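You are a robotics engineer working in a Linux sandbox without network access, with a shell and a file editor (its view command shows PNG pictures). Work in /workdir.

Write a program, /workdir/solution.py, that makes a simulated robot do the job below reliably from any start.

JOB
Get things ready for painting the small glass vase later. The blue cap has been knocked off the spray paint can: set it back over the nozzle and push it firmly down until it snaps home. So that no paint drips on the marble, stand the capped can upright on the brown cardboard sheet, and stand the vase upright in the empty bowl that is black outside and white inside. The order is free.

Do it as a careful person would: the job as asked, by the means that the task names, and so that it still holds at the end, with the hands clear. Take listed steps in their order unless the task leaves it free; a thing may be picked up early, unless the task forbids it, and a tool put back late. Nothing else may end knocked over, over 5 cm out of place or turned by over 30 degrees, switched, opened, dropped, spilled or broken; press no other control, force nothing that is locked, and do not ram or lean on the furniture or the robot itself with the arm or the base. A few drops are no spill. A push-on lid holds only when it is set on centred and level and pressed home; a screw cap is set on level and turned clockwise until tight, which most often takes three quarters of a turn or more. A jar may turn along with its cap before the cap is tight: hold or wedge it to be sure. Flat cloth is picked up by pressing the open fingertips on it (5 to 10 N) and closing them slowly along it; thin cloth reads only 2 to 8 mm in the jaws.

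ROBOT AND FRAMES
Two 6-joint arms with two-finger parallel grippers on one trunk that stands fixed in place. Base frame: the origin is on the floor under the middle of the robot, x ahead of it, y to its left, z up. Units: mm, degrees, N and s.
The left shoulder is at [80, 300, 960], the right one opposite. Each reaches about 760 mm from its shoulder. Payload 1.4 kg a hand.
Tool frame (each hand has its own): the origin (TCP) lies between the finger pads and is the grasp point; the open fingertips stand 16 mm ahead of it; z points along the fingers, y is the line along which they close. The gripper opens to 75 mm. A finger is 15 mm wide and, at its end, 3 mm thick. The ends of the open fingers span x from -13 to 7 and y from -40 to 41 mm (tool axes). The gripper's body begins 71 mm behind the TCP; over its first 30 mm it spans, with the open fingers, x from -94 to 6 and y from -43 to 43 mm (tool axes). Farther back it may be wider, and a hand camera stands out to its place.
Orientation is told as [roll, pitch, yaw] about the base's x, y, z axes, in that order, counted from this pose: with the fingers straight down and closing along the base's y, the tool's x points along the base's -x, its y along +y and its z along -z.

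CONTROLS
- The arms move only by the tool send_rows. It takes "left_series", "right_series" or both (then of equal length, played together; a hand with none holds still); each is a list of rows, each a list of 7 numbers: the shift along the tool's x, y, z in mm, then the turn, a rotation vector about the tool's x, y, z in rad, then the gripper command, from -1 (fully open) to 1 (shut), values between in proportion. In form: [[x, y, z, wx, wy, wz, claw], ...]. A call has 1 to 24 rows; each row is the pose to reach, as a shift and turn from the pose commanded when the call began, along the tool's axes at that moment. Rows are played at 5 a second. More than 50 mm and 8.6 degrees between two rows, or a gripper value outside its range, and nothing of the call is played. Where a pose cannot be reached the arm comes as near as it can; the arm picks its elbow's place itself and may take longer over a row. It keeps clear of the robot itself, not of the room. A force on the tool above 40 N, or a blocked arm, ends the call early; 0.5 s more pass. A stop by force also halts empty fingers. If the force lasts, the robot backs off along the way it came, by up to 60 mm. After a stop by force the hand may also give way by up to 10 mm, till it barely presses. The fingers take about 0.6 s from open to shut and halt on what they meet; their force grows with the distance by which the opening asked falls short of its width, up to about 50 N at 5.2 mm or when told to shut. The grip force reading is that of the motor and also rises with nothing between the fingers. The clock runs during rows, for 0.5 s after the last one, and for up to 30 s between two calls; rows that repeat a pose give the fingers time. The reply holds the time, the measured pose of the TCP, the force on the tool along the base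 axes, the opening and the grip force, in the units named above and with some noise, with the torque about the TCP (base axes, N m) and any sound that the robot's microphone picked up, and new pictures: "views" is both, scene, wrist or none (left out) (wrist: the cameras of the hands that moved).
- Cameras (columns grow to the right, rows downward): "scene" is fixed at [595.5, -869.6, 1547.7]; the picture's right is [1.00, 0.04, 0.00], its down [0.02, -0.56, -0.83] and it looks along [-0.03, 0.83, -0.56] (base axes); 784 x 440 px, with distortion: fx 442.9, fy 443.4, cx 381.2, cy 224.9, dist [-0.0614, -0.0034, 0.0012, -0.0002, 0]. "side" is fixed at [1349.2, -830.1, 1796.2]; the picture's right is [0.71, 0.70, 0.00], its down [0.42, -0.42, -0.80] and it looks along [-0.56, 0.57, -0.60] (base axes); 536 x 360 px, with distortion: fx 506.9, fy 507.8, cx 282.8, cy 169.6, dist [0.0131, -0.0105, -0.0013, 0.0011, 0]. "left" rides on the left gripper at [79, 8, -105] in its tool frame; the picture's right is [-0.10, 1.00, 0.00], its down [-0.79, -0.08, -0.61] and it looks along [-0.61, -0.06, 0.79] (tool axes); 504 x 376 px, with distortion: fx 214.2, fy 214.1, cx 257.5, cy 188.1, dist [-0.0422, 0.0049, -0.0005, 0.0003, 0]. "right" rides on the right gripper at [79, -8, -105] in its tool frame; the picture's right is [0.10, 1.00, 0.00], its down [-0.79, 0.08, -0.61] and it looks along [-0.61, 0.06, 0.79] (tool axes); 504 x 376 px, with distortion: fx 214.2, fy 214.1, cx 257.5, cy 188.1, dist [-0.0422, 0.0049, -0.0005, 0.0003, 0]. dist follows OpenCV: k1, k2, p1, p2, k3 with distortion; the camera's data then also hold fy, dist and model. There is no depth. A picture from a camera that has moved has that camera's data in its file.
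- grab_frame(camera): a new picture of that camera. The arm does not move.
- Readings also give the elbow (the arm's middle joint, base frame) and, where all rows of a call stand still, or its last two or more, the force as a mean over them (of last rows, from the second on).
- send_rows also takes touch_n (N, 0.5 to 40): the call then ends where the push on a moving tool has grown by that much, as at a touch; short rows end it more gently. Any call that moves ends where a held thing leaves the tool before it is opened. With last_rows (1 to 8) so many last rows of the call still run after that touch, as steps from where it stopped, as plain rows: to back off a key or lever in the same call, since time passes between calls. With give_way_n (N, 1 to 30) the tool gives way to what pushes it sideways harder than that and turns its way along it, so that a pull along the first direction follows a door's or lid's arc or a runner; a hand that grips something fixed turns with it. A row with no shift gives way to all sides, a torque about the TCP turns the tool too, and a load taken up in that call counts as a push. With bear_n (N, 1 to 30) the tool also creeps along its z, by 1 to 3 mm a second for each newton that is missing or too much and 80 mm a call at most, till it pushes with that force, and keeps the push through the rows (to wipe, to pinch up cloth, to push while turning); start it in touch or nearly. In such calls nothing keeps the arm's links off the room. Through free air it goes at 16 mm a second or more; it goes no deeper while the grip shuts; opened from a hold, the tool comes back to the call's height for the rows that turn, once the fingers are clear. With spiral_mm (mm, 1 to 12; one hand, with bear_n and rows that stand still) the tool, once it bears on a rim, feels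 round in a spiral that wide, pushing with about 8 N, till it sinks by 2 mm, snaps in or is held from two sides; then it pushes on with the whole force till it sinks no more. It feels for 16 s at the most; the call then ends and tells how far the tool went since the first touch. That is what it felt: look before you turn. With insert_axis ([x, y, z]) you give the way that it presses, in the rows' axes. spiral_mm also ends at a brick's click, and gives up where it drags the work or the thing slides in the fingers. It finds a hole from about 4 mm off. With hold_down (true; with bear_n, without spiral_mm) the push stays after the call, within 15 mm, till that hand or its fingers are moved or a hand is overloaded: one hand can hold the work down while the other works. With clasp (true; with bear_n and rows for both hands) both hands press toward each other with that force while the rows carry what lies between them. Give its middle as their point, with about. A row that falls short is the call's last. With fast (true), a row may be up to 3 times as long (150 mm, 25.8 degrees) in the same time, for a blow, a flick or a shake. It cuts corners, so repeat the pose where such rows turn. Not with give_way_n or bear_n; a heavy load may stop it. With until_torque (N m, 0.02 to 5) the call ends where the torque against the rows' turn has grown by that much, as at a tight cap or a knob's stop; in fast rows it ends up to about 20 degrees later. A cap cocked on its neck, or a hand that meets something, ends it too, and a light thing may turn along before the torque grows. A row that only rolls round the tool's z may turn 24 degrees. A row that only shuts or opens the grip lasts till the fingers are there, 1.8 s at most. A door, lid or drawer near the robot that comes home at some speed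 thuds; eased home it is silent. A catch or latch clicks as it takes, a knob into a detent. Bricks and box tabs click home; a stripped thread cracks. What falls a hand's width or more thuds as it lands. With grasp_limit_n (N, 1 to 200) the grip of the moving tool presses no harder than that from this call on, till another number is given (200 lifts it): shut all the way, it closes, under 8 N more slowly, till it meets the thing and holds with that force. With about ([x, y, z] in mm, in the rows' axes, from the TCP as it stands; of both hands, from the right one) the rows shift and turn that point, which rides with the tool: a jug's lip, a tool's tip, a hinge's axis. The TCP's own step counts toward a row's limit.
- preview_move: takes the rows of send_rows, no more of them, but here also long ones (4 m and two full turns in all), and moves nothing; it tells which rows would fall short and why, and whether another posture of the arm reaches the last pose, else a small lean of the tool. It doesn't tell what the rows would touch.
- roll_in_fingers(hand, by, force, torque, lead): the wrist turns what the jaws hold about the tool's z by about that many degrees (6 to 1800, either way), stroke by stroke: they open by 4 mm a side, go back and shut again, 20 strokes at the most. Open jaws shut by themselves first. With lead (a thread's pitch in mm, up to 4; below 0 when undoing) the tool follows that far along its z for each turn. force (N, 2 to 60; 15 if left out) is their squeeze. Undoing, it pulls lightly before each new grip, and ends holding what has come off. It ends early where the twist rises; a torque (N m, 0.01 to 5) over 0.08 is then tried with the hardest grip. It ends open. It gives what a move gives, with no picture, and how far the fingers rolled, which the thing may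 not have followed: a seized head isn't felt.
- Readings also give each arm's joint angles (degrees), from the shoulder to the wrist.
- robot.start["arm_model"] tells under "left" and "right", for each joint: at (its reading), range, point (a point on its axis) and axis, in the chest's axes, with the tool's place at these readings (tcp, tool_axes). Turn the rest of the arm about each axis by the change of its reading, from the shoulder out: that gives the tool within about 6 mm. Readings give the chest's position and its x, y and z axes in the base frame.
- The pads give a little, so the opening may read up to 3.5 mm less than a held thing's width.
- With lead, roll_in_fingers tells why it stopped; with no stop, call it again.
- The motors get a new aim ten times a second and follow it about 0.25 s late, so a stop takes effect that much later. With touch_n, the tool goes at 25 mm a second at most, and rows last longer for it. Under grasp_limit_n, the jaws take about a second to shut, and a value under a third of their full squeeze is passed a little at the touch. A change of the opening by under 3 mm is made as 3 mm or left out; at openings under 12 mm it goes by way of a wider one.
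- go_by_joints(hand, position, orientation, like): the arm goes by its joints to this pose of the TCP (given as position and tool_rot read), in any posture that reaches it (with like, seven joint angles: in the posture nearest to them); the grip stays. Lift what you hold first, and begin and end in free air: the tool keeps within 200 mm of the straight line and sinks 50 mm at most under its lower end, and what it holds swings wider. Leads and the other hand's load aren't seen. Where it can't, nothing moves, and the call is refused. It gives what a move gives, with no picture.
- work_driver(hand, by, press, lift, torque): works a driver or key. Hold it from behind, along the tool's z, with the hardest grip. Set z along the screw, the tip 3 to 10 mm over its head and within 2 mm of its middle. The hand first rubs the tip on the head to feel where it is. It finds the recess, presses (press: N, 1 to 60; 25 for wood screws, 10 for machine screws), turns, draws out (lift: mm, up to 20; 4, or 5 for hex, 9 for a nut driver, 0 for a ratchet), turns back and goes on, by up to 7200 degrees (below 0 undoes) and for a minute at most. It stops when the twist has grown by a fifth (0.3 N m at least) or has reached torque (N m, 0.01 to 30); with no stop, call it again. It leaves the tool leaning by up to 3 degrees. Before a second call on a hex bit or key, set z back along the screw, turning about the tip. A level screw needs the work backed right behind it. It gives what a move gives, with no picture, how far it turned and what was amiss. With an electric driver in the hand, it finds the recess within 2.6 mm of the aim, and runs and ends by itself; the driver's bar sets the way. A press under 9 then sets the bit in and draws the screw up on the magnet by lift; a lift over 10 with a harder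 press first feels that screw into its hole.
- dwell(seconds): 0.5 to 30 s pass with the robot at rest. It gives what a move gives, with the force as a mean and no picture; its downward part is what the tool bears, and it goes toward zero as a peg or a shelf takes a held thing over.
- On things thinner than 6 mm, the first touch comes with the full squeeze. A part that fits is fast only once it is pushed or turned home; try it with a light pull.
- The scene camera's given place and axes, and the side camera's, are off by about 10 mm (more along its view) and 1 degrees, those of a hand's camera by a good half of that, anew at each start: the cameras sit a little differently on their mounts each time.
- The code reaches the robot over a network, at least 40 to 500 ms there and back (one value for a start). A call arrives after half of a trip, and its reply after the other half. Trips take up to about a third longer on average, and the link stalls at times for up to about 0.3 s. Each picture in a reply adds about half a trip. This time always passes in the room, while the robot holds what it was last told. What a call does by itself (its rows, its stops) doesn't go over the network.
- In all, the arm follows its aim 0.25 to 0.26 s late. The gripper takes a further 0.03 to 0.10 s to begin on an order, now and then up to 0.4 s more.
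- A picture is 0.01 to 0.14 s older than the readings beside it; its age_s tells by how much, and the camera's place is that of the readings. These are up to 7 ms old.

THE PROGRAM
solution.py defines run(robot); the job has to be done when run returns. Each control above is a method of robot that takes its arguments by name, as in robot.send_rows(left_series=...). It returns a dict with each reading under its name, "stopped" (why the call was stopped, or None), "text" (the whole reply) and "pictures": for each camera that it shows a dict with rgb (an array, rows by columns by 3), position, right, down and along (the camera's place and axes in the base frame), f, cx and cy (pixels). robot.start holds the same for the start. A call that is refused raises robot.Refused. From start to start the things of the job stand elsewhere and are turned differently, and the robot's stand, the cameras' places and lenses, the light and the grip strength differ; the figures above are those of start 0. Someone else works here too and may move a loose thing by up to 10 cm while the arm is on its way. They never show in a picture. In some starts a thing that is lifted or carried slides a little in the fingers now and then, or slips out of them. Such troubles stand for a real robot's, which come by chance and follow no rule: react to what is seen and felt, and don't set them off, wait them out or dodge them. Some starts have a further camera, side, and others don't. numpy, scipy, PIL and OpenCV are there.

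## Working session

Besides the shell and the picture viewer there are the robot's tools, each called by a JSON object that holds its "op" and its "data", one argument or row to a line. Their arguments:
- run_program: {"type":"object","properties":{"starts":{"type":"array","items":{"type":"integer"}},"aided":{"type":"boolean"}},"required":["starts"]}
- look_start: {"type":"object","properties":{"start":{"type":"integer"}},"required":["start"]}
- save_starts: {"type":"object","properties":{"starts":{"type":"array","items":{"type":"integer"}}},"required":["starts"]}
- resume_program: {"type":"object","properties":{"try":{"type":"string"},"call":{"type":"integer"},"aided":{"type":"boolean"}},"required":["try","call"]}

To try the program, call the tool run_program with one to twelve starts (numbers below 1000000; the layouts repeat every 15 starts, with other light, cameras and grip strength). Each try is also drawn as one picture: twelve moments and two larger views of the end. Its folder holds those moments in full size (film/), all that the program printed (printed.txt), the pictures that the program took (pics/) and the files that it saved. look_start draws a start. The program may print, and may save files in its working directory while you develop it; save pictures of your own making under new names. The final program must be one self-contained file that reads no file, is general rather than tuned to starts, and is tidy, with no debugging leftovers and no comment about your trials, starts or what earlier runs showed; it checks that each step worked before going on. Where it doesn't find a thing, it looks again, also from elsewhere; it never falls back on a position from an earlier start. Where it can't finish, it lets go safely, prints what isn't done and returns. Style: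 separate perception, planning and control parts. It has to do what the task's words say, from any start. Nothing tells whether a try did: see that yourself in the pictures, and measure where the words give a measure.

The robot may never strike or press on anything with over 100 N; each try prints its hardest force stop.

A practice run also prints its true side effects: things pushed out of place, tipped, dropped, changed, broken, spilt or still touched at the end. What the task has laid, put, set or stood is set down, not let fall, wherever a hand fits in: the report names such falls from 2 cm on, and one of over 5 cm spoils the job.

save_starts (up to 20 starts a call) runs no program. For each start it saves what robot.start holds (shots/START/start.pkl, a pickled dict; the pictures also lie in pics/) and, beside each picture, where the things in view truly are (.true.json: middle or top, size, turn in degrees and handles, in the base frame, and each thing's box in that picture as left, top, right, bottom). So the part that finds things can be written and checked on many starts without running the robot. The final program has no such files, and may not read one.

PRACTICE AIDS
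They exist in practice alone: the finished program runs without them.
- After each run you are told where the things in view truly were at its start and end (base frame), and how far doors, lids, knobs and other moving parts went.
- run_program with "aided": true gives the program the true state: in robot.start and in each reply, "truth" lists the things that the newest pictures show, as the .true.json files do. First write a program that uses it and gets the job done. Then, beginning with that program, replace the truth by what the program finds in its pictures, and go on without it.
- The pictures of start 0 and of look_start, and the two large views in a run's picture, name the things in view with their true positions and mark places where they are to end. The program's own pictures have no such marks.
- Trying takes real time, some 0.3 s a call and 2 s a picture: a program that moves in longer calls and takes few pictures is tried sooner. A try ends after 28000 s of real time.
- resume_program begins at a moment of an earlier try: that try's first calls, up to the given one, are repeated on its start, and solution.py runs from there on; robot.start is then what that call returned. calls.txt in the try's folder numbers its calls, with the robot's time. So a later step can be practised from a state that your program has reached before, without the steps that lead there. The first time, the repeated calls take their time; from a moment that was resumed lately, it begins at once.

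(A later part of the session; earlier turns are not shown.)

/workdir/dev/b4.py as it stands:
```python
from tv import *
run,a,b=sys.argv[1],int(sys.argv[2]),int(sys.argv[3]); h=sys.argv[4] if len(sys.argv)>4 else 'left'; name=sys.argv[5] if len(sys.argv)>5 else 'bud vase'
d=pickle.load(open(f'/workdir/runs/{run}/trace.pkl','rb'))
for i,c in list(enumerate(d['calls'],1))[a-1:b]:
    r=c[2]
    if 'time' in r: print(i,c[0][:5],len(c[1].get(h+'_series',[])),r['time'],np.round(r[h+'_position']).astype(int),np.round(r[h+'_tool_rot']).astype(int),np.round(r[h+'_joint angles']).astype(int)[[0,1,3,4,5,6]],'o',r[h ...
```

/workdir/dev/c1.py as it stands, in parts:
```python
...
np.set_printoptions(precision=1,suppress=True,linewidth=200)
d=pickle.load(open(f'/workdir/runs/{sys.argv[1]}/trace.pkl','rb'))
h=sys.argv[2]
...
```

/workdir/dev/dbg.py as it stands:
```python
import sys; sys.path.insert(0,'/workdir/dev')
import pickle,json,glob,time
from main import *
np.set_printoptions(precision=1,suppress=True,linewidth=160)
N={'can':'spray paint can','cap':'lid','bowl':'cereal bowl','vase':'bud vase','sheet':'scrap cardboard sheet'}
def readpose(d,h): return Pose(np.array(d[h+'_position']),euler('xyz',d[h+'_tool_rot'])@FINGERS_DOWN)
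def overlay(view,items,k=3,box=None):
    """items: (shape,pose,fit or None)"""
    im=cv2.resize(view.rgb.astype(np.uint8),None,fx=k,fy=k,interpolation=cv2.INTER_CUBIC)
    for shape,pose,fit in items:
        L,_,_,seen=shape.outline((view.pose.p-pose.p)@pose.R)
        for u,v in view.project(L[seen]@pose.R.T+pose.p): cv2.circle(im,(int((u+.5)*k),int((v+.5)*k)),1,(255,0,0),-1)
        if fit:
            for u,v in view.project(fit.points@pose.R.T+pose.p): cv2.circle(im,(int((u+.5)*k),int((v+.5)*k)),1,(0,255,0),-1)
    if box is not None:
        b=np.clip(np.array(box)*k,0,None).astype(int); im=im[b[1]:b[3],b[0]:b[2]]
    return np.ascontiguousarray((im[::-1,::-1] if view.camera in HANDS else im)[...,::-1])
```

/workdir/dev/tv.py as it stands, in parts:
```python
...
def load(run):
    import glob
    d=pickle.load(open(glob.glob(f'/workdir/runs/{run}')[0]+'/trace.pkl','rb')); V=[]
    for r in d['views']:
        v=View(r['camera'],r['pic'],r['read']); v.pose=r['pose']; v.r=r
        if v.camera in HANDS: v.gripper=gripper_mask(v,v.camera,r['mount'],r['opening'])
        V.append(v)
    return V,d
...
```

```bash
cd /workdir/dev; cat tv.py; cat > c2.py <<'E'
import pickle,sys,numpy as np,cv2
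sys.path.insert(0,'.')
import main as M
d=pickle.load(open(f'/workdir/runs/{sys.argv[1]}/trace.pkl','rb'))
ims=[]
for i in map(int,sys.argv[2:]):
    v=d['views'][i]; im=v['pic']['rgb'][:,:,::-1].copy(); cv2.putText(im,str(i),(5,20),0,0.7,(0,0,255),2); ims.append(im)
H=max(i.shape[0] for i in ims); W=max(i.shape[1] for i in ims)
ims=[np.pad(i,((0,H-i.shape[0]),(0,W-i.shape[1]),(0,0))) for i in ims]
while len(ims)%2: ims.append(ims[0]*0)
cv2.imwrite('o.png',np.vstack([np.hstack(ims[i:i+2]) for i in range(0,len(ims),2)]))
E
python3 c2.py 037_start42 12 25 64 65; python3 sl.py 037 2>&1 | tail -20
```

```text
from dbg import *
def load(run):
    import glob
    d=pickle.load(open(glob.glob(f'/workdir/runs/{run}')[0]+'/trace.pkl','rb')); V=[]
    for r in d['views']:
        v=View(r['camera'],r['pic'],r['read']); v.pose=r['pose']; v.r=r
        if v.camera in HANDS: v.gripper=gripper_mask(v,v.camera,r['mount'],r['opening'])
        V.append(v)
    return V,d
def tpos(v,n):
    t=v.r['truth'][n]; return np.array([*t['centre'][:2],t['foot_top_z'][0]])
def crop(v,p,items,H=116,k=3,m=14,size=None):
    uv=v.project(np.array([p+[x,y,z] for x in(-36,36) for y in(-36,36) for z in(0,H)])); b=np.r_[uv.min(0)-m,uv.max(0)+m]
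    im=overlay(v,items,k,b)
    if size: s=size/im.shape[0]; im=cv2.resize(im,None,fx=s,fy=s,interpolation=cv2.INTER_AREA if s<1 else cv2.INTER_CUBIC)[:size]
    return im
def grid(rows):
    rows=[np.hstack([cv2.copyMakeBorder(i,0,max(j.shape[0] for j in r)-i.shape[0],0,3,cv2.BORDER_CONSTANT) for i in r]) for r in rows]; W=max(r.shape[1] for r in rows)
    return np.vstack([cv2.copyMakeBorder(r,0,3,0,W-r.shape[1],cv2.BORDER_CONSTANT) for r in rows])
037_start42 50 spray paint can tcp [ 598  -75 1036] -> [ 603  -72 1111] rot [ -4 -79  26] o 65.3 20.7 
    was [596 -76 998] 0 then [([592, -78, 999], 0), ([592, -78, 999], 0), ([592, -78, 998], 0)]
037_start42 97 spray paint can tcp [ 594  -74 1038] -> [ 602  -72 1110] rot [ -3 -79  25] o 65.3 30.3 
    was [592 -78 999] 0 then [([590, -79, 998], 0), ([590, -79, 999], 0), ([590, -79, 998], 0)]
037_start42 146 spray paint can tcp [ 592  -76 1037] -> [ 599  -74 1110] rot [ -3 -79  25] o 65.3 36.0 
    was [590 -79 999] 0 then [([589, -80, 998], 0), ([589, -80, 999], 0), ([589, -80, 998], 0)]
037_start42 197 spray paint can tcp [ 590  -78 1036] -> [ 597  -76 1105] rot [ -3 -78  26] o 65.3 40.5 
    was [589 -80 998] 0 then [([588, -80, 998], 0), ([588, -80, 999], 0), ([587, -80, 998], 0)]
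037_start48 165 bud vase tcp [575 101 997] -> [ 579  100 1038] rot [ 24 -79 -47] o 38.3 27.7 
    was [564 101 968] 0 then [([570, 100, 968], 0), ([570, 100, 968], 0), ([570, 100, 968], 0)]
```

View /workdir/dev/o.png

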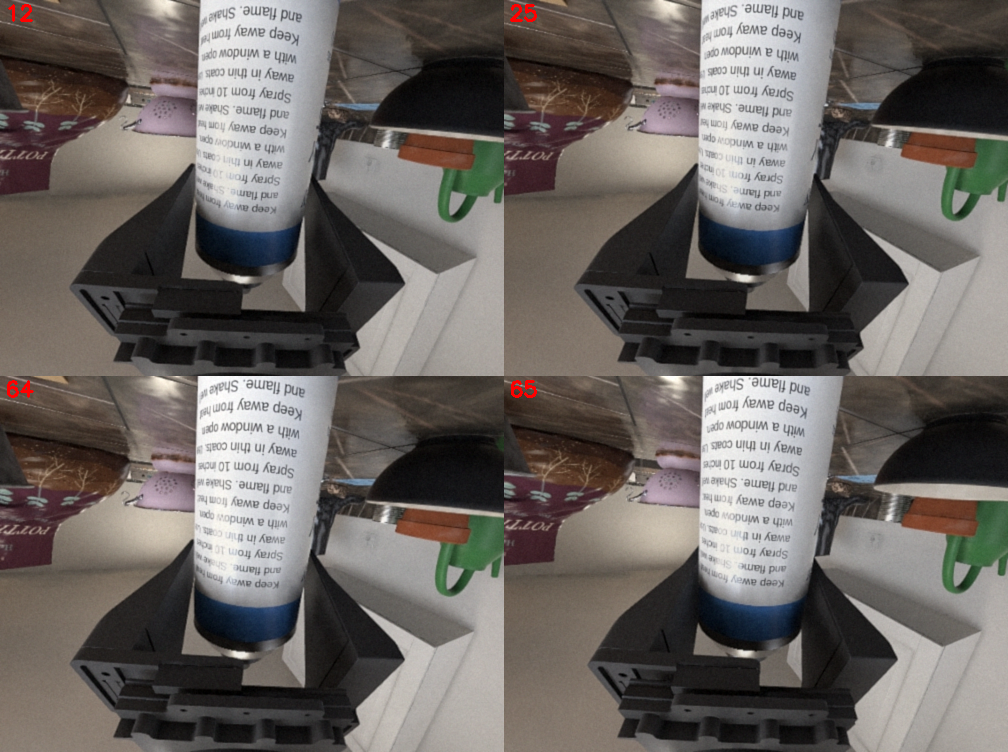

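```bash
cd /workdir/dev; cat > c3.py <<'E'
import pickle,sys,glob,numpy as np
for f in sorted(glob.glob('/workdir/runs/03[0-9]_*/trace.pkl')):
    d=pickle.load(open(f,'rb')); C=d['calls']
    for i,(n,k,r) in enumerate(C):
        if k.get('grasp_limit_n')==30:
            h='left' if 'left_series' in k else 'right'
            r2=C[i+1][2]
            t=[t for t in r.get('truth',[]) if t['name']=='spray paint can']; t2=[t for t in r2.get('truth',[]) if t['name']=='spray paint can']
            print(f.split('/')[3],h[0],r[h+'_opening'],r[h+'_grip_force'],np.round(r[h+'_tool_rot']),'->',r2[h+'_opening'],round(r2[h+'_position'][2]-r[h+'_position'][2]),t2 and t2[0]['centre'][2]-t[0]['centre'][2],(r2['stopped'] or '')[:17])
E
python3 c3.py | tail -70
```

```text
031_start27 r 65.4 28.5 [ -1. -71.  24.] -> 65.4 19 17.0 
031_start28 r 65.2 25.5 [  3. -73.  11.] -> 65.2 26 23.0 
031_start28 r 65.2 26.6 [  3. -72.  -9.] -> 65.2 23 19.0 
031_start29 r 65.2 30.8 [ -8. -71.  33.] -> 65.2 24 20.0 
031_start30 r 65.2 30.3 [ -4. -80.  20.] -> 65.2 25 22.0 
031_start31 r 65.0 26.1 [  0. -68.  22.] -> 65.0 24 22.0 
031_start32 r 65.6 26.3 [  3. -73.  17.] -> 65.6 21 19.0 
031_start33 r 65.5 30.9 [ -4. -72.  16.] -> 65.5 21 17.0 
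031_start33 r 65.5 30.2 [ -4. -72.  14.] -> 65.5 22 19.0 
031_start33 r 65.5 30.1 [ -4. -72.  -4.] -> 65.5 24 20.0 
031_start34 r 65.1 26.6 [  2. -72.  16.] -> 65.1 22 19.0 
031_start35 r 65.3 27.2 [ -6. -68.  29.] -> 55.4 67 0.0 stopped in row 5 
031_start35 r 65.1 25.9 [ -6. -69.  29.] -> 65.1 25 22.0 
031_start36 r 65.2 26.9 [  3. -70.  18.] -> 65.2 22 19.0 
031_start37 r 65.3 29.4 [  9. -64.  16.] -> 65.3 20 18.0 
031_start37 r 65.3 28.8 [ 11. -70. -13.] -> 64.9 24 21.0 
031_start38 r 65.1 31.4 [ 14. -76.   6.] -> 65.1 20 17.0 
034_start1 r 65.0 26.3 [  1. -69.  21.] -> 65.0 25 22.0 
034_start22 r 65.5 29.3 [  7. -64.  17.] -> 65.5 22 21.0 
034_start22 r 65.2 29.4 [ 10. -69. -12.] -> 65.2 27 25.0 
034_start33 r 65.5 30.5 [ -3. -72.  16.] -> 65.5 21 18.0 
034_start33 r 64.9 30.8 [ -3. -72.  -1.] -> 64.9 24 21.0 
034_start39 r 65.0 29.0 [ -6. -71.  22.] -> 65.0 22 19.0 
034_start4 r 65.0 26.2 [  3. -72.  15.] -> 65.0 24 21.0 
034_start40 r 65.4 31.1 [ -6. -73.  23.] -> 65.4 25 21.0 
034_start41 r 65.0 26.3 [ -4. -71.  37.] -> 65.0 20 16.0 
034_start5 r 65.1 27.7 [ -6. -69.  28.] -> 65.1 23 21.0 
037_start33 r 65.3 29.6 [ -5. -73.  17.] -> 65.3 27 24.0 
037_start40 r 65.2 25.8 [ -6. -73.  24.] -> 65.2 27 23.0 
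037_start41 r 65.0 26.7 [ -4. -71.  36.] -> 65.0 23 19.0 
037_start42 r 65.3 28.9 [ -2. -72.  25.] -> 20.7 74 1.0 stopped in row 6 
037_start42 r 65.3 29.4 [ -2. -72.  24.] -> 30.3 72 -1.0 stopped in row 6 
037_start42 r 65.3 28.5 [ -2. -71.  24.] -> 36.0 73 -1.0 stopped in row 6 
037_start42 r 65.3 28.9 [ -2. -72.  24.] -> 40.5 69 0.0 stopped in row 6 
037_start42 r 64.9 29.5 [ -2. -72.  25.] -> 64.9 22 19.0 
037_start43 r 65.3 26.0 [  2. -72.  12.] -> 65.3 27 25.0 
037_start43 r 65.0 26.5 [  3. -72.  -9.] -> 65.0 24 21.0 
037_start44 r 65.3 30.3 [-10. -71.  34.] -> 65.3 21 19.0 
037_start45 r 65.2 29.4 [ -3. -75.  20.] -> 65.2 29 27.0 
037_start46 r 65.0 25.8 [  1. -69.  21.] -> 65.0 24 21.0 
037_start47 r 65.2 26.0 [  2. -73.  18.] -> 65.2 24 21.0 
037_start48 r 65.1 29.8 [ -3. -72.  16.] -> 65.1 23 19.0 
037_start49 r 64.9 26.8 [  1. -72.  16.] -> 64.9 25 22.0 
037_start50 r 65.3 26.5 [ -5. -68.  29.] -> 65.3 24 21.0 
```

```bash
cd /workdir/dev; sed -n 1,330p p1_see.py
```

```text
# ======================================================================================
# Perception: pictures, shapes, and fitting the one to the other
# ======================================================================================

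BLUE, BRIGHT, DARK, BROWN, ANY = range(5)  # what lies on the inner side of an edge
COLOUR_MIX = np.array([[-3, 0, 3], [1, 1, 1], [-1, -1, -1], [2.5, 2, -3], [0, 0, 0]]) / 3


def sample(image, uv):
    """Interpolated values of an image at an array of pixel positions."""
    flat = uv.reshape(-1, 2).astype(np.float32)
    padded = np.concatenate([flat, np.zeros((-len(flat) % 1024 + 1024, 2), np.float32)])
    values = cv2.remap(image, padded.reshape(-1, 1024, 2), None, cv2.INTER_LINEAR,
                       borderMode=cv2.BORDER_REPLICATE)
    return values.reshape(len(padded), -1)[:len(flat)].reshape(uv.shape[:-1] + image.shape[2:])


class View:
    """A picture with its lens and the pose of its camera (axes: right, down, along)."""

    def __init__(self, camera, picture, read=None):
        self.camera = camera
        self.rgb = np.asarray(picture["rgb"], np.float32)
        self.size = np.array(self.rgb.shape[1::-1])
        self.focal = np.array([picture["f"], picture.get("fy", picture["f"])])
        self.centre = np.array([picture["cx"], picture["cy"]])
        self.lens = np.array(picture.get("dist", np.zeros(5)), float)
        axes = np.array([picture["right"], picture["down"], picture["along"]], float).T
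        self.stated = Pose(np.array(picture["position"], float), turn(turn_of(axes)))
        self.pose = self.stated
        self.read = read  # a hand camera's tool pose, as the arm read it
        self.gripper = None  # inverse depth of the hand's own gripper in its picture

    def project(self, points, pose=None):
        eye, axes = pose or self.pose
        local = (points - eye) @ axes
        depth = np.maximum(local[..., 2], 1e-3)
        x, y = np.clip(local[..., 0] / depth, -2, 2), np.clip(local[..., 1] / depth, -2, 2)
        k1, k2, p1, p2, k3 = self.lens
        r2 = x * x + y * y
        radial = 1 + r2 * (k1 + r2 * (k2 + r2 * k3))
        bent = [x * radial + 2 * p1 * x * y + p2 * (r2 + 2 * x * x),
                y * radial + 2 * p2 * x * y + p1 * (r2 + 2 * y * y)]
        return np.stack(bent, -1) * self.focal + self.centre

    def shows(self, points, uv):
        """Which points are inside the picture and not behind the hand's own gripper."""
        inside = ((uv > 3) & (uv < self.size - 4)).all(-1)
        if self.gripper is None:
            return inside
        return inside & ((points - self.pose.p) @ self.pose.R[:, 2] * sample(self.gripper, uv) < 1)

    def pixels_per_mm(self, point):
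        return self.focal[0] / max((point - self.pose.p) @ self.pose.R[:, 2], 80.0)

    @cached_property
    def colours(self):
        """For each colour an image that steps by about 1 at its edges, and where it shows."""
        r, g, b = np.moveaxis(cv2.GaussianBlur(self.rgb, (0, 0), 0.8), -1, 0)
        cool = (b - r) / (b + r + 20)
        pale = np.minimum(np.minimum(r, g), b)
        brown = (np.clip((-cool - 0.03) / 0.08, 0, 1) * np.clip((cool + 0.36) / 0.06, 0, 1)
                 * np.clip((g - 65) / 25, 0, 1) * (g > 0.7 * r))
        return {BLUE: (cool / 0.2, cool > 0.13),
                BRIGHT: (np.log(pale + 15) / 0.6, (pale > 70) & (abs(cool) < 0.16)),
                BROWN: (brown, brown > 0.5)}

    @cached_property
    def saturation(self):
        smooth = cv2.GaussianBlur(self.rgb, (0, 0), 2)
        return np.ptp(smooth, axis=-1) / (smooth.max(-1) + 20)

    def grain(self, blur):
        """The direction of lines at each pixel, as cosine and sine of twice their normal's angle."""
        smooth = cv2.GaussianBlur(self.rgb, (0, 0), 0.6)
        gx, gy = (cv2.Scharr(smooth, -1, *order) / 32 for order in ((1, 0), (0, 1)))
        xx, yy, xy = (cv2.GaussianBlur(v.mean(-1), (0, 0), 0.7) for v in (gx * gx, gy * gy, gx * gy))
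        direction = np.stack([xx - yy, 2 * xy], -1) / (xx + yy + 6)[..., None]
        return cv2.GaussianBlur(direction, (0, 0), blur)


class Lathe:
    """The edges that a round thing shows: side outlines, and circles about its z axis."""

    SIDE, CORNER, PAINT, RIM = range(4)

    def __init__(self, spacing):
        self.spacing, self.rows = spacing, []

    def side(self, z0, r0, z1, r1, colour):
        slope = np.arctan2(r0 - r1, z1 - z0)
        count = max(1, round(np.hypot(z1 - z0, r1 - r0) / self.spacing))
        for t in (np.arange(count) + 0.5) / count:
            for sign in (-1, 1):
                self.rows.append((self.SIDE, z0 + t * (z1 - z0), r0 + t * (r1 - r0), sign,
                                  slope, slope, slope, colour))
        return self

    def circle(self, kind, z, r, outward, colour, below=0.0, above=0.0):
        """`outward`, `below` and `above`: slopes of the edge's outer side and of the walls there."""
        count = round(2 * np.pi * r / self.spacing)
        for angle in (np.arange(count) + 0.5) / count * 2 * np.pi:
            self.rows.append((kind, z, r, angle, below, above, outward, colour))
        return self

    def body(self, profile, colour, foot=True, top=True):
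        """The outline of a profile of (height, radius) pairs, with or without its two ends."""
        z, r = np.array(profile, float).T
        slopes = np.arctan2(-np.diff(r), np.diff(z))
        slopes = np.r_[-np.pi / 2 if foot else slopes[0], slopes, np.pi / 2 if top else slopes[-1]]
        for i, (below, above) in enumerate(zip(slopes, slopes[1:])):
            if above > below:
                self.circle(self.CORNER, z[i], r[i], (below + above) / 2, colour, below, above)
            if i:
                self.side(z[i - 1], r[i - 1], z[i], r[i], colour)
        return self

    def band(self, z0, z1, r, colour):
        self.circle(self.PAINT, z0, r, -np.pi / 2, colour).circle(self.PAINT, z1, r, np.pi / 2, colour)
        return self.side(z0 + 1, r, z1 - 1, r, colour)

    @cached_property
    def columns(self):
        return np.array(self.rows).T

    @cached_property
    def colour(self):
        return self.columns[7].astype(int)

    def outline(self, eye):
        """Points, tangents, outward directions and visibility of the edges, for one or many eyes."""
        kind, z, r, angle, below, above, outward, _ = self.columns
        distance, height = np.hypot(eye[..., :1], eye[..., 1:2]) + 1e-6, eye[..., 2:] - z
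        is_side = kind == self.SIDE
        grazing = (r - np.tan(below * is_side) * height) / distance
        angle = np.where(is_side, angle * np.arccos(np.clip(grazing, -1, 1)), angle)
        across, length = distance * np.cos(angle) - r, np.hypot(distance, height)
        lower, upper = ((np.cos(s) * across + np.sin(s) * height) / length for s in (below, above))
        seen = np.select([is_side, kind == self.CORNER, kind == self.PAINT],
                         [abs(grazing) < 1, lower * upper < 0, lower > 0.12], True)
        angle = angle + np.arctan2(eye[..., 1:2], eye[..., :1])
        radial = np.stack([np.cos(angle), np.sin(angle), np.zeros_like(angle)], -1)
        upward = UP * np.cos(below)[:, None] - radial * np.sin(below)[:, None]
        return (radial * r[:, None] + UP * z[:, None],
                np.where(is_side[:, None], upward, np.cross(UP, radial)),
                radial * np.cos(outward)[:, None] + UP * np.sin(outward)[:, None], seen)


class Bellied(Lathe):
    """A round thing whose belly hides the edges that lie behind it."""

    def outline(self, eye):
        points, tangents, outward, seen = super().outline(eye)
        ray, to_belly = unit(points - eye[..., None, :]), BELLY_HEIGHT * UP - points
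        along = (to_belly * ray).sum(-1)
        return points, tangents, outward, seen & ((along > 0) | ((to_belly ** 2).sum(-1) - along ** 2 > 30 ** 2))


class Pinched:
    """The edges of a shape that is pressed narrower along its y axis."""

    def __init__(self, shape, share):
        self.shape, self.scale, self.colour = shape, np.array([1, share, 1]), shape.colour

    def outline(self, eye):
        points, tangents, outward, seen = self.shape.outline(eye / self.scale)
        return points * self.scale, tangents * self.scale, outward / self.scale, seen


class Ball:
    """The outline of a ball about the origin."""

    def __init__(self, radius, count, colour):
        self.radius, self.colour = radius, np.full(count, colour)
        self.angles = np.arange(count)[:, None] * 2 * np.pi / count

    def outline(self, eye):
        eye = eye[..., None, :]
        toward, level = unit(eye), unit(np.cross(UP, eye))
        ring = level * np.cos(self.angles) + np.cross(toward, level) * np.sin(self.angles)
        near = np.minimum(self.radius / np.linalg.norm(eye, axis=-1, keepdims=True), 1)
        outward = near * toward + np.sqrt(1 - near ** 2) * ring
        return self.radius * outward, np.cross(toward, ring), outward, np.ones(outward.shape[:-1], bool)


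class Wire:
    """The edges of a thing whose outline is a fixed set of lines, with its outside to their right."""

    def __init__(self, lines, eye, colour, spacing):
        points, tangents = [], []
        for line in map(np.array, lines):
            for a, b in zip(line, line[1:]):
                count = max(1, int(np.linalg.norm(b - a) / spacing))
                points += [a + (b - a) * (k + 0.5) / count for k in range(count)]
                tangents += [b - a] * count
        self.points, self.tangents = np.array(points), np.array(tangents)
        self.outward = np.cross(self.points - eye, self.tangents)
        self.colour = np.full(len(points), colour)

    def outline(self, eye):
        return self.points, self.tangents, self.outward, np.ones(len(self.points), bool)


class Thing:
    """A thing of the job: its bulk as (height, radius) pairs, its colour, and its edges, coarse and fine.

    `anchors` are heights at which it shows that colour.
    """

    def __init__(self, name, profile, colour, anchors, coarse, fine):
        self.name, self.colour, self.anchors, self.coarse, self.fine = name, colour, anchors, coarse, fine
        self.profile = np.array(profile, float).T
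        self.height, self.radius = self.profile.max(1)

    def distance(self, pose, points):
        """How far points lie outside the thing when it is at a pose; negative inside."""
        x, y, z = np.moveaxis((points - pose.p) @ pose.R, -1, 0)
        out = np.array([np.hypot(x, y) - np.interp(z, *self.profile), np.maximum(z - self.height, -z)])
        return np.hypot(*out.clip(0)) + out.max(0).clip(max=0)


CAN_RADIUS, CAN_BANDS = 32.87, ((7.9, 25.0), (128.5, 148.1))
CAP_SEAT = 155.5  # height of the cap's edge on the can
BOWL_FLOOR = 8.0
CAP_PROFILE = ((0, 33.75), (42.5, 32.55), (46.2, 30.4))
VASE_PROFILE = ((0, 21), (10, 31.5), (33, 34.7), (58, 26), (78, 13.9), (105, 14.8), (116, 18.9))
BELLY, BELLY_HEIGHT = Ball(35.5, 24, ANY), 33.0  # the belly's middle is that high however the vase rests
LIP_HEIGHT = 114.0
LYING = 100  # the lean of the vase on its side
BOWL_RIM = (68.0, 73.9)
SHEET_SIZE = np.array([360.0, 300.0, 3.5])
COUNTER_HEIGHT = 910.0


def can_edges(spacing, label=False):
    shape = Lathe(spacing)
    for band in CAN_BANDS:
        shape.band(*band, CAN_RADIUS, BLUE)
    if label:
        shape.side(CAN_BANDS[0][1] + 3, CAN_RADIUS, CAN_BANDS[1][0] - 3, CAN_RADIUS, ANY)
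    return shape


def capped_edges(spacing, label=False):
    profile = np.array(CAP_PROFILE) + (CAP_SEAT, 0)
    shape = can_edges(spacing, label).circle(Lathe.PAINT, *profile[0], -np.pi / 2, BLUE)
    return shape.body(profile, BLUE, foot=False)


def vase_edges(spacing, foot=True):
    shape = Bellied(spacing).body(VASE_PROFILE[0 if foot else 2:], ANY, foot, top=False)
    return shape.circle(Lathe.RIM, *VASE_PROFILE[-1], 0, ANY)


def sheet_edges(spacing):
    corners = np.array([(1, 1), (-1, 1), (-1, -1), (1, -1), (1, 1)]) * SHEET_SIZE[:2] / 2
    return Wire([np.c_[corners, np.full(5, SHEET_SIZE[2])]], 1e4 * UP, BROWN, spacing)


def finger_lines(hand, opening):
    """The outline of the fingers and of the slide in front of them, in the tool frame."""
    finger = [(-37.3, 1.2, -22.8), (-5.5, -0.2, 13), (7.3, 0.5, 15.2), (7.3, 2.9, 12.1), (7.3, 7.2, -13.3)]
    shift = np.array([0, opening / 2, 0])
    plain = (np.array(finger + [(7.3, 24.9, -55.3), (7.3, 25.1, -63), (-18.5, 25.1, -63)]) + shift) @ MIRROR
    sliding = np.array(finger + [(6.9, 23.2, -51.1), (5.2, 24.5, -71)])[::-1] + shift
    slide = np.array([(7.4, -3, -65.1), (7.4, -25, -65.1)]) + shift
    lines = [plain, sliding, slide]
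    return lines if hand == "left" else [line[::-1] @ MIRROR for line in lines]


CAN = Thing("can", ((0, 33), (192, 33)), BLUE, (16, 138), can_edges(8), can_edges(2, label=True))
CAP = Thing("cap", CAP_PROFILE, BLUE, (23,), *(Lathe(s).body(CAP_PROFILE, BLUE) for s in (7, 2)))
CAPPED = Thing("capped can", ((0, 34), (201.7, 34)), BLUE, (16, 138, 180),
               capped_edges(8), capped_edges(2, label=True))
BOWL = Thing("bowl", ((0, 55), (30, 70), (68, 75)), BRIGHT, (68,),
             *(Lathe(s).circle(Lathe.RIM, *BOWL_RIM, 0, BRIGHT) for s in (12, 4)))
VASE = Thing("vase", VASE_PROFILE, ANY, (), vase_edges(6), vase_edges(3))
SHEET = Thing("sheet", ((0, 180), (4, 180)), BROWN, (), sheet_edges(25), sheet_edges(8))

Fit = namedtuple("Fit", "pose support points pixels normals weights")


def edge_normals(view, points, tangents, outward):
    """Unit normals, in the picture, of edges given in space; they point away from the thing."""
    normal = np.cross(points - view.pose.p, tangents)
    normal = normal * np.sign((normal * outward).sum(-1, keepdims=True))
    return unit(normal @ view.pose.R[:, :2])


def nearest_edges(view, uv, normals, colour, scatter):
    """How far along each normal the likeliest edge lies, and how strong it is."""
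    span = 2.5 * scatter + 2
    steps = np.arange(-span, span + 0.01, 0.5)
    line, sideways = uv[:, None] + steps[:, None] * normals[:, None], normals[:, None, ::-1] * [1, -1]
    profile = sum(sample(view.rgb, line + k * sideways) for k in (-0.7, 0, 0.7)) / 3
    drop = -2 * gaussian_filter1d(profile, 1.4, axis=1, order=1, mode="nearest")
    drop = np.where((colour == ANY)[:, None], np.sqrt((drop ** 2).mean(-1)),
                    (drop * COLOUR_MIX[colour][:, None]).sum(-1))
    before, here, after = drop[:, :-2], drop[:, 1:-1], drop[:, 2:]
    merit = here * ((here > before) & (here >= after) & (here > 0))
    merit *= np.exp(-0.5 * (steps[1:-1] / (1.5 * scatter)) ** 2)
    pick = np.arange(len(uv)), merit.argmax(1)
    bend = np.minimum(before[pick] - 2 * here[pick] + after[pick], -1e-6)
    offset = steps[1:-1][pick[1]] + np.clip(0.25 * (before[pick] - after[pick]) / bend, -0.5, 0.5)
    return offset, np.where(merit[pick] > 0, here[pick], 0)


def fit_pose(view, shape, guess, shift, tilt, pivot=np.zeros(3), scatters=(3, 2, 1.5, 1, 0.7, 0.7),
             start=None):
    """Move a shape till its edges lie on the picture's.

    `shift` (mm) and `tilt` (degrees, about `pivot`) tell how well `guess` is known. The support of
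    the result is the share of the edges in view that were found.
    """
    prior = np.diag(np.r_[np.broadcast_to(shift, 3), np.radians(np.broadcast_to(tilt, 3))] ** -2.0)
    p, R = start or guess
    for scatter in scatters:
        local, tangents, outward, seen = shape.outline((view.pose.p - p) @ R)
        points = local @ R.T + p
        uv = view.project(points)
        shown = seen & view.shows(points, uv)
        if shown.sum() < max(10, 0.3 * seen.sum()):
            return None
        points, uv = points[shown], uv[shown]
        normals = edge_normals(view, points, tangents[shown] @ R.T, outward[shown] @ R.T)
        offset, strength = nearest_edges(view, uv, normals, shape.colour[shown], scatter)
        centre = p + R @ pivot
        by_shift = np.stack([((view.project(points + 0.1 * e) - uv) * normals).sum(-1) / 0.1
                             for e in np.eye(3)], -1)
        jacobian = np.c_[by_shift, np.cross(points - centre, by_shift)]
```

```bash
cd /workdir/dev; grep -n -B14 -A12 "out of reach" ../runs/037_start43/trace.txt | cut -c1-200; python3 b4.py 037_start43 170 180 right 'spray paint can' | cut -c1-170
```

```text
67- fetch  capped can [ 715.9 -364.1  910.7] [call 143 t 213.9 cpu 42]
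68-   fetch right capped can right p70 a-5 r0 s0 [call 143 t 213.9 cpu 42]
69-    v34 ri sight capped can 0.98 [ 626.2 -351.2  912.5] T 629,-348,913 /0 
70-    v35 ri sight capped can 0.99 [ 626.2 -352.1  913.3] T 629,-348,913 /0 
71-    v36 ri sight capped can 0.95 [ 626.4 -353.   914.3] T 629,-348,913 /0 
72-    v37 ri sight capped can 0.94 [ 626.6 -354.   914.6] T 629,-348,913 /0 
73-    v38 ri sight capped can 0.76 [ 626.2 -354.7  915.6] T 629,-348,913 /0 
74-    lifted w 4.0 fr [1.1 7.6 4.9 4.8 2.2 2.1]
75-    v39 in_hand capped can sup 0.73 [ 624.6 -355.2  939.8] lean [1.1 0.1] [-0.5 -0.6 -0.1] o 65.0 T 629,-349,934 /1
76-   carry_to right [ 715.9 -364.1  910.7] [call 163 t 236.4 cpu 43]
77-    v40 in_hand capped can sup 0.35 None None o 62.6 T 709,-355,913 /1
78-   set_down right  25 [call 172 t 256.4 cpu 44]
79-    push 1.5 [ 0.6 -0.5  0.8]
80-    push 0.0 [ 0.4 -0.5  1.8]
81:   >> 176 265.2 ["right hand out of reach, approached as far as the arm can: row 1 (row 1: the arm can't take that pose from this posture; short by 0.0 mm and 4.0 degrees)"]
82-PRINT Setback: the right hand fell short of a pose
83-    released can: T 717,-357,913 /0; cap: T 717,-357,1069 /0; vase: T 545,136,910 /0;
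84- can_is_on_sheet  [call 181 t 274.4 cpu 44]
85- glance  sheet capped can [call 181 t 274.4 cpu 44]
86-    v41 ri sight sheet 0.93 [ 715.7 -363.2  907.3] T 720,-361,910 /0 
87-    v41 ri sight capped can 0.24 None T 717,-357,913 /0 
88-  search capped can [ 711.7 -357.8  912.1] T 717,-357,913 /0 
89- vase_is_in_bowl  [call 207 t 300.0 cpu 48]
90- glance  bowl [call 207 t 300.0 cpu 48]
91-    v50 le sight bowl 1.00 [717.5 179.7 908.4] T 722,181,910 /0 
92- stand_vase_in_bowl  [call 211 t 308.0 cpu 48]
93- fetch  vase [717.5 179.7 916.4] [call 211 t 308.0 cpu 48]
170 send_ 10 251.2 [ 728 -355 1111] [ 12 -83 -18] [-4 39 60 -2 92  2] o 62.2 31.6  [([715, -357, 1002], 0)]
171 send_ 10 253.8 [ 729 -358 1111] [ 13 -83 -19] [-5 39 61 -3 92  2] o 62.2 31.3  [([717, -357, 1002], 0)]
172 send_ 10 256.4 [ 729 -357 1111] [ 12 -83 -18] [-5 39 60 -2 92  2] o 62.2 31.4  [([717, -357, 1002], 0)]
173 send_ 18 260.6 [ 730 -358 1110] [ 18 -85 -25] [-5 39 63 -7 92  2] o 62.1 30.7  [([718, -357, 1002], 0)]
174 send_ 7 262.6 [ 731 -358 1111] [ 20 -86 -26] [-5 39 64 -8 92  2] o 62.1 30.4  [([718, -358, 1002], 1)]
175 send_ 1 263.3 [ 731 -359 1113] [ 23 -86 -30] [-5 39 64 -9 92  2] o 62.1 30.4  [([719, -358, 1002], 1)]
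176 send_ 8 265.2 [ 731 -357 1114] [ 24 -86 -31] [-4 38 64 -9 92  2] o 75.0 0.0  [([718, -357, 1002], 0)]
177 go_by 0 265.9 [ 731 -357 1114] [ 24 -86 -31] [-4 38 64 -9 92  2] o 75.0 0.0  [([717, -357, 1002], 0)]
178 send_ 8 268.1 [ 731 -357 1114] [ 24 -86 -31] [-4 38 64 -9 92  2] o 75.0 0.0  [([717, -357, 1002], 0)]
179 send_ 8 270.3 [ 646 -350 1124] [ 25 -86 -31] [ -4  18  93 -17  92   2] o 75.0 0.0  [([717, -357, 1002], 0)]
180 send_ 11 273.2 [ 356 -327 1179] [ -1 -53  -6] [ -4 -20  87  60  92   1] o 75.0 0.1  [([717, -357, 1002], 0)]
```

```bash
cd /workdir/dev; sed -n 330,530p p1_see.py; cat p2_cal.py
```

```text
        jacobian = np.c_[by_shift, np.cross(points - centre, by_shift)]
        strayed = np.r_[centre - guess.p - guess.R @ pivot, turn_of(R @ guess.R.T)]
        miss = offset
        for _ in range(3):
            weights = strength ** 2 / (strength ** 2 + 36) / (1 + (miss / scatter) ** 2) ** 2
            weighted = jacobian.T * weights / max(scatter, 1) ** 2
            step = np.linalg.solve(weighted @ jacobian + prior, weighted @ offset - prior @ strayed)
            miss = offset - jacobian @ step
        R = turn(step[3:]) @ R
        p = centre + step[:3] - R @ pivot
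    found = (abs(miss) < 1) & (strength > 4)
    return Fit(Pose(p, R), found.mean(), local[shown][found],
               (uv + offset[:, None] * normals)[found], normals[found], weights[found])


def outline_scores(view, shape, places, step, axes=np.eye(3)):
    """How well the picture shows a shape's outline at each place: about 0 for not, up to 1."""
    colour = shape.colour[0]
    blur = max(0.5, 0.5 * step * view.pixels_per_mm(places.mean(0)))
    image = view.grain(blur) if colour == ANY else view.colours[colour][0]
    axes = np.broadcast_to(axes, (len(places), 3, 3))
    scores = []
    for chunk in np.array_split(np.arange(len(places)), 1 + len(places) // 1500):
        origin, inverse = places[chunk, None], np.swapaxes(axes[chunk], 1, 2)
        local, tangents, outward, seen = shape.outline(((view.pose.p - origin) @ axes[chunk])[:, 0])
        points = local @ inverse + origin
        uv = view.project(points)
        normals = edge_normals(view, points, tangents @ inverse, outward @ inverse)
        if colour == ANY:
            nx, ny = np.moveaxis(normals, -1, 0)
            match = (sample(image, uv) * np.stack([nx * nx - ny * ny, 2 * nx * ny], -1)).sum(-1)
        else:
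            across = (1.2 + blur) * normals
            match = np.clip(sample(image, uv - across) - sample(image, uv + across), -1, 1)
        shown = seen & view.shows(points, uv)
        scores.append((match * shown).sum(-1) / np.maximum(shown.sum(-1), 0.7 * seen.sum(-1) + 1))
    return np.concatenate(scores)


def lattice(low, high, step, heights):
    """Places `step` apart between two corners (x, y), at each of the heights."""
    xs, ys = (np.arange(a, b + step / 2, step) for a, b in zip(low, high))
    return np.stack(np.meshgrid(xs, ys, heights, indexing="ij"), -1).reshape(-1, 3)


def peaks(places, scores, count, apart):
    """Indices of the best places, no two of them closer than `apart`."""
    scores, best = scores.copy(), []
    while len(best) < count and scores.max() > 0:
        best.append(scores.argmax())
        scores[np.linalg.norm(places - places[best[-1]], axis=1) < apart] = 0
    return best


def find_coloured(view, thing, low, high, level, doubt):
    """The best fit of an upright can, cap or bowl in an area, or None.

    `doubt` is how many degrees the camera's pose may be off.
    """
    middle = np.r_[(np.array(low) + high) / 2, level]
    slack = np.radians(doubt) * np.linalg.norm(middle - view.pose.p)
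    heights = level + np.linspace(-1, 1, 1 + 2 * int(slack / 12 + 0.3))[::-1] * slack * (slack > 8.4)
    step = np.clip(2.5 / view.pixels_per_mm(middle), 4, 7)
    places = lattice(low, high, step, heights)
    mask = view.colours[thing.colour][1].astype(np.float32)
    front = unit((view.pose.p - places) * [1, 1, 0]) * thing.radius * (thing is not BOWL)
    places = places[np.any([sample(mask, view.project(places + front + z * UP)) > 0.5
                            for z in thing.anchors], axis=0)]
    guesses = [middle]
    if len(places):
        scores = outline_scores(view, thing.coarse, places, step)
        guesses += [places[i] for i in peaks(places, scores, 4, 15) if scores[i] > 0.4]
    fits = [fit_pose(view, thing.fine, standing(*guess), (15, 15, 2 + slack / 2), 0.3 + doubt / 2,
                     pivot=UP * thing.height / 2) for guess in guesses]
    best = max(filter(None, fits), key=lambda fit: fit.support, default=None)
    return best if best and best.support > 0.55 else None


def glass_scores(views, shape, places, step, axes=np.eye(3)):
    """How well the views that take in each place show a shape there; strong colour counts against clear glass."""
    bellies = places + BELLY_HEIGHT * axes[..., 2] * (shape is not BELLY)
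    total = count = tint = 0
    for view in views:
        uv = view.project(bellies)
        shown = view.shows(bellies, uv)
        total = total + outline_scores(view, shape, places, step, axes)
        count, tint = count + shown, tint + shown * sample(view.saturation, uv)
    return total / (count + 1) * (1 + 1 / len(views)) - np.maximum(0, tint / (count + 1) - 0.3)


def refine_glass(views, shape, guess, pivot, doubt, turn_doubt):
    """The pose near a guess at which the views best show the resting vase, and its score.

    The point at height `pivot` is known within `doubt` mm, a fallen vase's direction within `turn_doubt` degrees.
    """
    axis, fallen = guess.R[:, 2], is_fallen(guess)
    aside = unit(np.cross(UP, axis))
    propped = fallen and lean(guess) < LYING - 5
    spread = np.array([doubt, doubt, 4 * fallen, np.radians(turn_doubt) * fallen, np.radians(turn_doubt) * propped])
    steps = box(*[(-1, 1, 3) if width else (0, 0, 1) for width in spread]) * (1, 1, 1, 0.02, 0.02)
    strayed = np.zeros(5)
    for step in (4, 4, 3, 2, 2, 1, 1):
        trials = strayed + step * steps
        axes = axes_along(unit(axis + trials[:, 3:] @ [aside, np.cross(axis, aside)]))
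        places = on_axis(guess, pivot) + trials[:, :3] - pivot * axes[..., 2]
        scores = glass_scores(views, shape, places, step, axes)
        best = np.argmax(scores - 0.02 * ((trials / (spread + 1e-9)) ** 2).sum(-1))
        strayed = trials[best]
    return Pose(places[best], axes[best]), scores[best]


def find_glass(views, shape, places, can_rest=None):
    """The vase's likeliest pose with its belly over one of the places, and its score.

    It is taken to stand, unless `can_rest` is given to tell which of a stack of fallen poses it could keep.
    """
    bellies = places + BELLY_HEIGHT * UP
    bellies = bellies[peaks(bellies, glass_scores(views, BELLY, bellies, 6), 8, 20) or [0]]
    options = []
    for leans, handicap in (((0,), 0), ((LYING,), 0.02), ((35, 50, 65, 80), 0.04))[:3 if can_rest else 1]:
        turns = axes_along(leaning(leans, 12))
        axes, middles = np.tile(turns, (len(bellies), 1, 1)), np.repeat(bellies, len(turns), 0)
        feet = middles - BELLY_HEIGHT * axes[..., 2]
        if handicap:
            kept = can_rest(Pose(feet, axes))
            feet, axes, middles = feet[kept], axes[kept], middles[kept]
        if len(feet):
            scores = glass_scores(views, VASE.coarse, feet, 6, axes)
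            for i in peaks(middles + 30 * axes[..., 2], scores, 3, 20) or [0]:
                pose, score = refine_glass(views, shape, Pose(feet[i], axes[i]), BELLY_HEIGHT, 15, 12)
                options.append((score - handicap, pose, score))
    return max(options, key=lambda option: option[0])[1:]


def match_glass(view, expected, doubts, pivot=0, tilts=(0,)):
    """The likeliest pose of the vase near an expected one, and its score.

    `doubts` (mm) are along the line of sight, across it and upward. It may also have swung by one
    of the `tilts`, to or from the camera, about the point at height `pivot`.
    """
    ahead = unit((expected.p - view.pose.p) * [1, 1, 0])
    aside = np.cross(UP, ahead)
    shares = box((-1.6, 1.6, 13), (-1.6, 1.6, 1 + 2 * round(1.6 * doubts[1])), (-1.6, 1.6, 9))
    options = []
    for tilt in tilts:
        axes = turn(np.radians(tilt) * aside) @ expected.R
        places = expected.p + pivot * (expected.R - axes)[:, 2] + shares * doubts @ np.array([ahead, aside, UP])
        scores = outline_scores(view, VASE.fine, places, 1, axes)
        odds = scores - 0.03 * ((shares ** 2).sum(-1) + min(4, (tilt / 6) ** 2))
        best = odds.argmax()
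        options.append((odds[best], Pose(places[best], axes), scores[best]))
    return max(options, key=lambda option: option[0])[1:]


def find_sheet(views, low, high, level):
    """The cardboard's pose, with its x axis along the long side, or None."""
    places = lattice(low, high, 10, [level])
    inner = lattice((-100, -100), (100, 100), 50, [0])
    share = [sample(view.colours[BROWN][0], view.project(places[:, None] + inner)).mean(-1)
             for view in views]
    places = places[np.max(share, axis=0) > 0.7]
    if not len(places):
        return None
    turns = [euler("z", angle) for angle in range(0, 180, 4)]
    scores = np.array([sum(outline_scores(view, SHEET.coarse, places, 10, axes) for view in views)
                       for axes in turns])
    which, where = np.unravel_index(scores.argmax(), scores.shape)
    guess = Pose(places[where], turns[which])
    fits = [fit_pose(view, SHEET.fine, guess, (10, 10, 2), (0.4, 0.4, 3)) for view in views]
    best = max(filter(None, fits), key=lambda fit: len(fit.points), default=None)
    return best.pose if best and best.support > 0.4 else None


def find_mount(view, hand, opening):
    """A hand camera's true pose in the tool frame, from the fingers in its picture, or None."""
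    stated = view.pose = relative(view.read, view.stated)
    fingers = Wire(finger_lines(hand, opening), stated.p, DARK, 2.5)
    fits = [fit_pose(view, fingers, standing(0, 0, 0), 10, 0.6, stated.p, (12, 8, 6, 4, 3, 2, 1.5, 1, 1),
                     start=standing(*(depth * stated.R[:, 2]))) for depth in (-12, 0, 12)]
    best = max(filter(None, fits), key=lambda fit: fit.support, default=None)
    return relative(best.pose, stated) if best and best.support > 0.75 else None


def gripper_mask(view, hand, mount, opening):
    """For each pixel of a hand's picture, the inverse of the depth beyond which its gripper hides things."""
    mask = np.zeros(view.rgb.shape[:2], np.float32)
    body = np.array([(7, -45, -65), (7, 45, -65), (7, 45, -100), (-90, 45, -100), (-90, -45, -100),
                     (7, -45, -100)], float)
    for part, depth in zip(finger_lines(hand, opening)[:2] + [body], (150, 150, 70)):
        corners = np.round(view.project(part, mount)).astype(np.int32)
        cv2.fillConvexPoly(mask, cv2.convexHull(corners), 1 / depth)
    return cv2.dilate(mask, np.ones((5, 5), np.uint8))


# ======================================================================================
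# Perception: the scene as a whole
# ======================================================================================

Sighting = namedtuple("Sighting", "view thing fit")
Calibration = namedtuple("Calibration", "errors level places")

LANDMARKS = (CAN, CAP, BOWL)
ARM_DOUBT = np.array([0.6, 0.6, 0.6, 2.5, 2.5, 2.5, 12, 5, 4])  # joints (degrees), base (mm)
FIXED_DOUBT = np.array([10, 10, 10, 1, 1, 1.0])  # a fixed camera's place (mm) and axes (degrees)


def camera_pose(view, errors, mounts):
    """The true pose of the camera that took a view, given the errors of arms and fixed cameras."""
    error = errors[view.camera]
    if view.camera in HANDS:
        return compose(LINKAGE[view.camera].true_pose(view.read, error), mounts[view.camera])
    return Pose(view.stated.p + error[:3], turn(np.radians(error[3:])) @ view.stated.R)


def agreeing(sightings):
    """Of the sightings of one thing, the best supported group that puts it in about one place."""
    groups = [[b for b in sightings if gap(a.fit.pose.p, b.fit.pose.p) < 70] for a in sightings]
    return max(groups, key=lambda group: sum(s.fit.support ** 3 for s in group), default=[])


def calibrate(sightings, cameras, mounts):
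    """Find the errors of arms and cameras that make all views agree on where the landmarks stand."""
    doubts = [ARM_DOUBT if camera in HANDS else FIXED_DOUBT for camera in cameras]
    cuts = np.cumsum([len(d) for d in doubts] + [1])
    groups = {thing: agreeing([s for s in sightings if s.thing is thing]) for thing in LANDMARKS}
    things = [thing for thing in groups if groups[thing]]
    kept = [s for thing in things for s in groups[thing]]
    first = np.r_[np.zeros(cuts[-2]), COUNTER_HEIGHT,
                  np.ravel([np.median([s.fit.pose.p[:2] for s in groups[t]], axis=0) for t in things])]
    doubt = np.concatenate(doubts + [[5], np.full(2 * len(things), 300)])

    def unpack(x):
        *errors, (level,), places = np.split(x, cuts)
        return Calibration(dict(zip(cameras, errors)), level,
                           {t: np.r_[xy, level] for t, xy in zip(things, places.reshape(-1, 2))})

    def misses(x):
        errors, _, places = unpack(x)
        poses = {id(s.view): s.view for s in kept}
        poses = {key: camera_pose(view, errors, mounts) for key, view in poses.items()}
        return [((view.project(fit.points + places[thing], poses[id(view)]) - fit.pixels)
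                 * fit.normals).sum(-1) for view, thing, fit in kept]

    def residuals(x):
        return np.concatenate([m * 7 / np.sqrt(len(m)) for m in misses(x)] + [(x - first) / doubt])

    x = first
    while kept:
        x = least_squares(residuals, x, loss="soft_l1", x_scale=doubt.clip(0, 10), ftol=1e-4).x
        spread = [np.sqrt((m ** 2).mean()) for m in misses(x)]
        if max(spread) < 1.2:
            break
        del kept[int(np.argmax(spread))]
    return unpack(x), kept
```

```bash
cd /workdir/dev; sed -n '/stand_vase_in_bowl/,$p' ../runs/037_start45/trace.txt | cut -c1-190 | sed -n '121,175p'
```

```text
    v89 le sight vase 0.48 [706.  133.9 916.8] T 702,127,910 /0  rival 0.49 [704.1 135.  915.2]
    lifted w 1.5 fr [2.  7.2 4.8 4.3 2.  1.4]
    v90 in_hand vase sup 0.57 [708.8 134.3 948.5] lean [-0.8  0.2] [0. 0. 0.] o 37.9 T 704,127,940 /1
   carry_beside left bowl [call 378 t 630.7 cpu 158]
    staging [ 711.  134. 1040.] [ 700.  124. 1026.] aside [ -76. -105.]
 confirm  bowl <main.Hand object at [call 379 t 635.3 cpu 158]
    v91 sc sight bowl 0.78 [795.7 271.  879.2] T 770,229,910 /0 
PRINT Setback: the bowl is 44 mm from where it was
   put_back left [call 381 t 637.3 cpu 158]
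   carry_to left [701.7 132.8 906.3] [call 382 t 638.2 cpu 158]
    v92 in_hand vase sup 0.58 [703.9 134.  936.3] lean [-0.5  0.1] [0. 0. 0.] o 37.9 T 699,126,928 /1
   set_down left  80 [call 387 t 646.6 cpu 161]
    push 1.5 [-0.1  1.1 -0.9]
    push 0.0 [0.2 0.4 1.2]
    released can: T 615,-350,913 /0; cap: T 615,-350,1068 /0; vase: T 702,125,910 /0;
 vase_is_in_bowl  [call 395 t 663.0 cpu 161]
 glance  bowl [call 395 t 663.0 cpu 161]
    v93 le sight bowl 0.70 [820.6 217.8 889.2] T 770,229,910 /0 
 stand_vase_in_bowl  [call 399 t 666.0 cpu 162]
 fetch  vase [804.7 219.5 897.2] [call 399 t 666.0 cpu 162]
PRINT Setback: no hand can take the vase from where it stands to its place
 vase_is_in_bowl  [call 399 t 666.0 cpu 162]
 glance  bowl [call 399 t 666.0 cpu 162]
    v94 le sight bowl 1.00 [778.7 230.  902.7] T 770,229,910 /0 
    vase_in_bowl False  rival -0.03 [762.7 241.  910.7] T 702,125,910 /0
 stand_vase_in_bowl  [call 405 t 670.6 cpu 163]
 fetch  vase [771.6 230.7 910.7] [call 405 t 670.6 cpu 163]
  search vase [702.7 128.2 906.3] T 702,125,910 /0  rival 0.46 [702.7 128.2 906.3]
   fetch left vase left p82 a-15 r0 s0 [call 427 t 695.6 cpu 186]
    v105 le sight vase 0.47 [708.7 129.5 907.9] T 702,125,910 /0  rival 0.48 [714.7 128.2 906.3]
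    v106 le sight vase 0.58 [711.6 129.6 911.1] T 702,125,910 /0  rival 0.46 [717.7 127.5 907.9]
    v107 le sight vase 0.57 [714.1 128.7 909.5] T 702,125,910 /0  rival 0.55 [726.6 122.6 911.1]
    v108 le sight vase 0.63 [704.1 132.4 915.9] T 702,125,910 /0  rival 0.36 [709.1 131.7 909.5]
    v109 le sight vase 0.48 [704.1 132.4 915.9] T 702,125,910 /0  rival 0.48 [704.1 132.4 915.9]
    lifted w 0.7 fr [1.7 7.8 5.4 5.  1.8 1.7]
    v110 in_hand vase sup 0.59 [704.2 131.8 944.5] lean [-0. -0.] [0. 0. 0.] o 38.1 T 702,125,939 /0
   carry_beside left bowl [call 450 t 754.2 cpu 197]
    staging [ 708.  131. 1039.] [ 700.  125. 1029.] aside [ -75. -106.]
 confirm  bowl <main.Hand object at [call 451 t 758.3 cpu 197]
    v111 sc sight bowl 0.78 [791.8 265.4 883.2] T 770,229,910 /0 
PRINT Setback: the bowl is 38 mm from where it was
   put_back left [call 453 t 760.3 cpu 197]
   carry_to left [701.7 132.8 906.3] [call 454 t 761.2 cpu 197]
    v112 in_hand vase sup 0.58 [700.8 135.  931.1] lean [ 0.4 -0.3] [0. 0. 0.] o 38.1 T 698,127,925 /0
   set_down left  80 [call 461 t 770.9 cpu 200]
    push 1.5 [ 0.   0.5 -0.5]
    push 0.0 [0.3 0.5 1.1]
    released can: T 615,-350,913 /0; cap: T 615,-350,1068 /0; vase: T 701,126,910 /0;
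 vase_is_in_bowl  [call 469 t 786.9 cpu 201]
 glance  bowl [call 469 t 786.9 cpu 201]
    v113 le sight bowl 1.00 [782.4 228.8 901.8] T 770,229,910 /0 
 can_is_on_sheet  [call 473 t 790.0 cpu 201]
 glance  sheet capped can [call 473 t 790.0 cpu 201]
    v114 ri sight sheet 0.91 [ 656.8 -348.2  905.2] T 655,-349,910 /0 
    v114 ri sight capped can 0.97 [ 619.1 -349.4  908.8] T 615,-350,913 /0 
```

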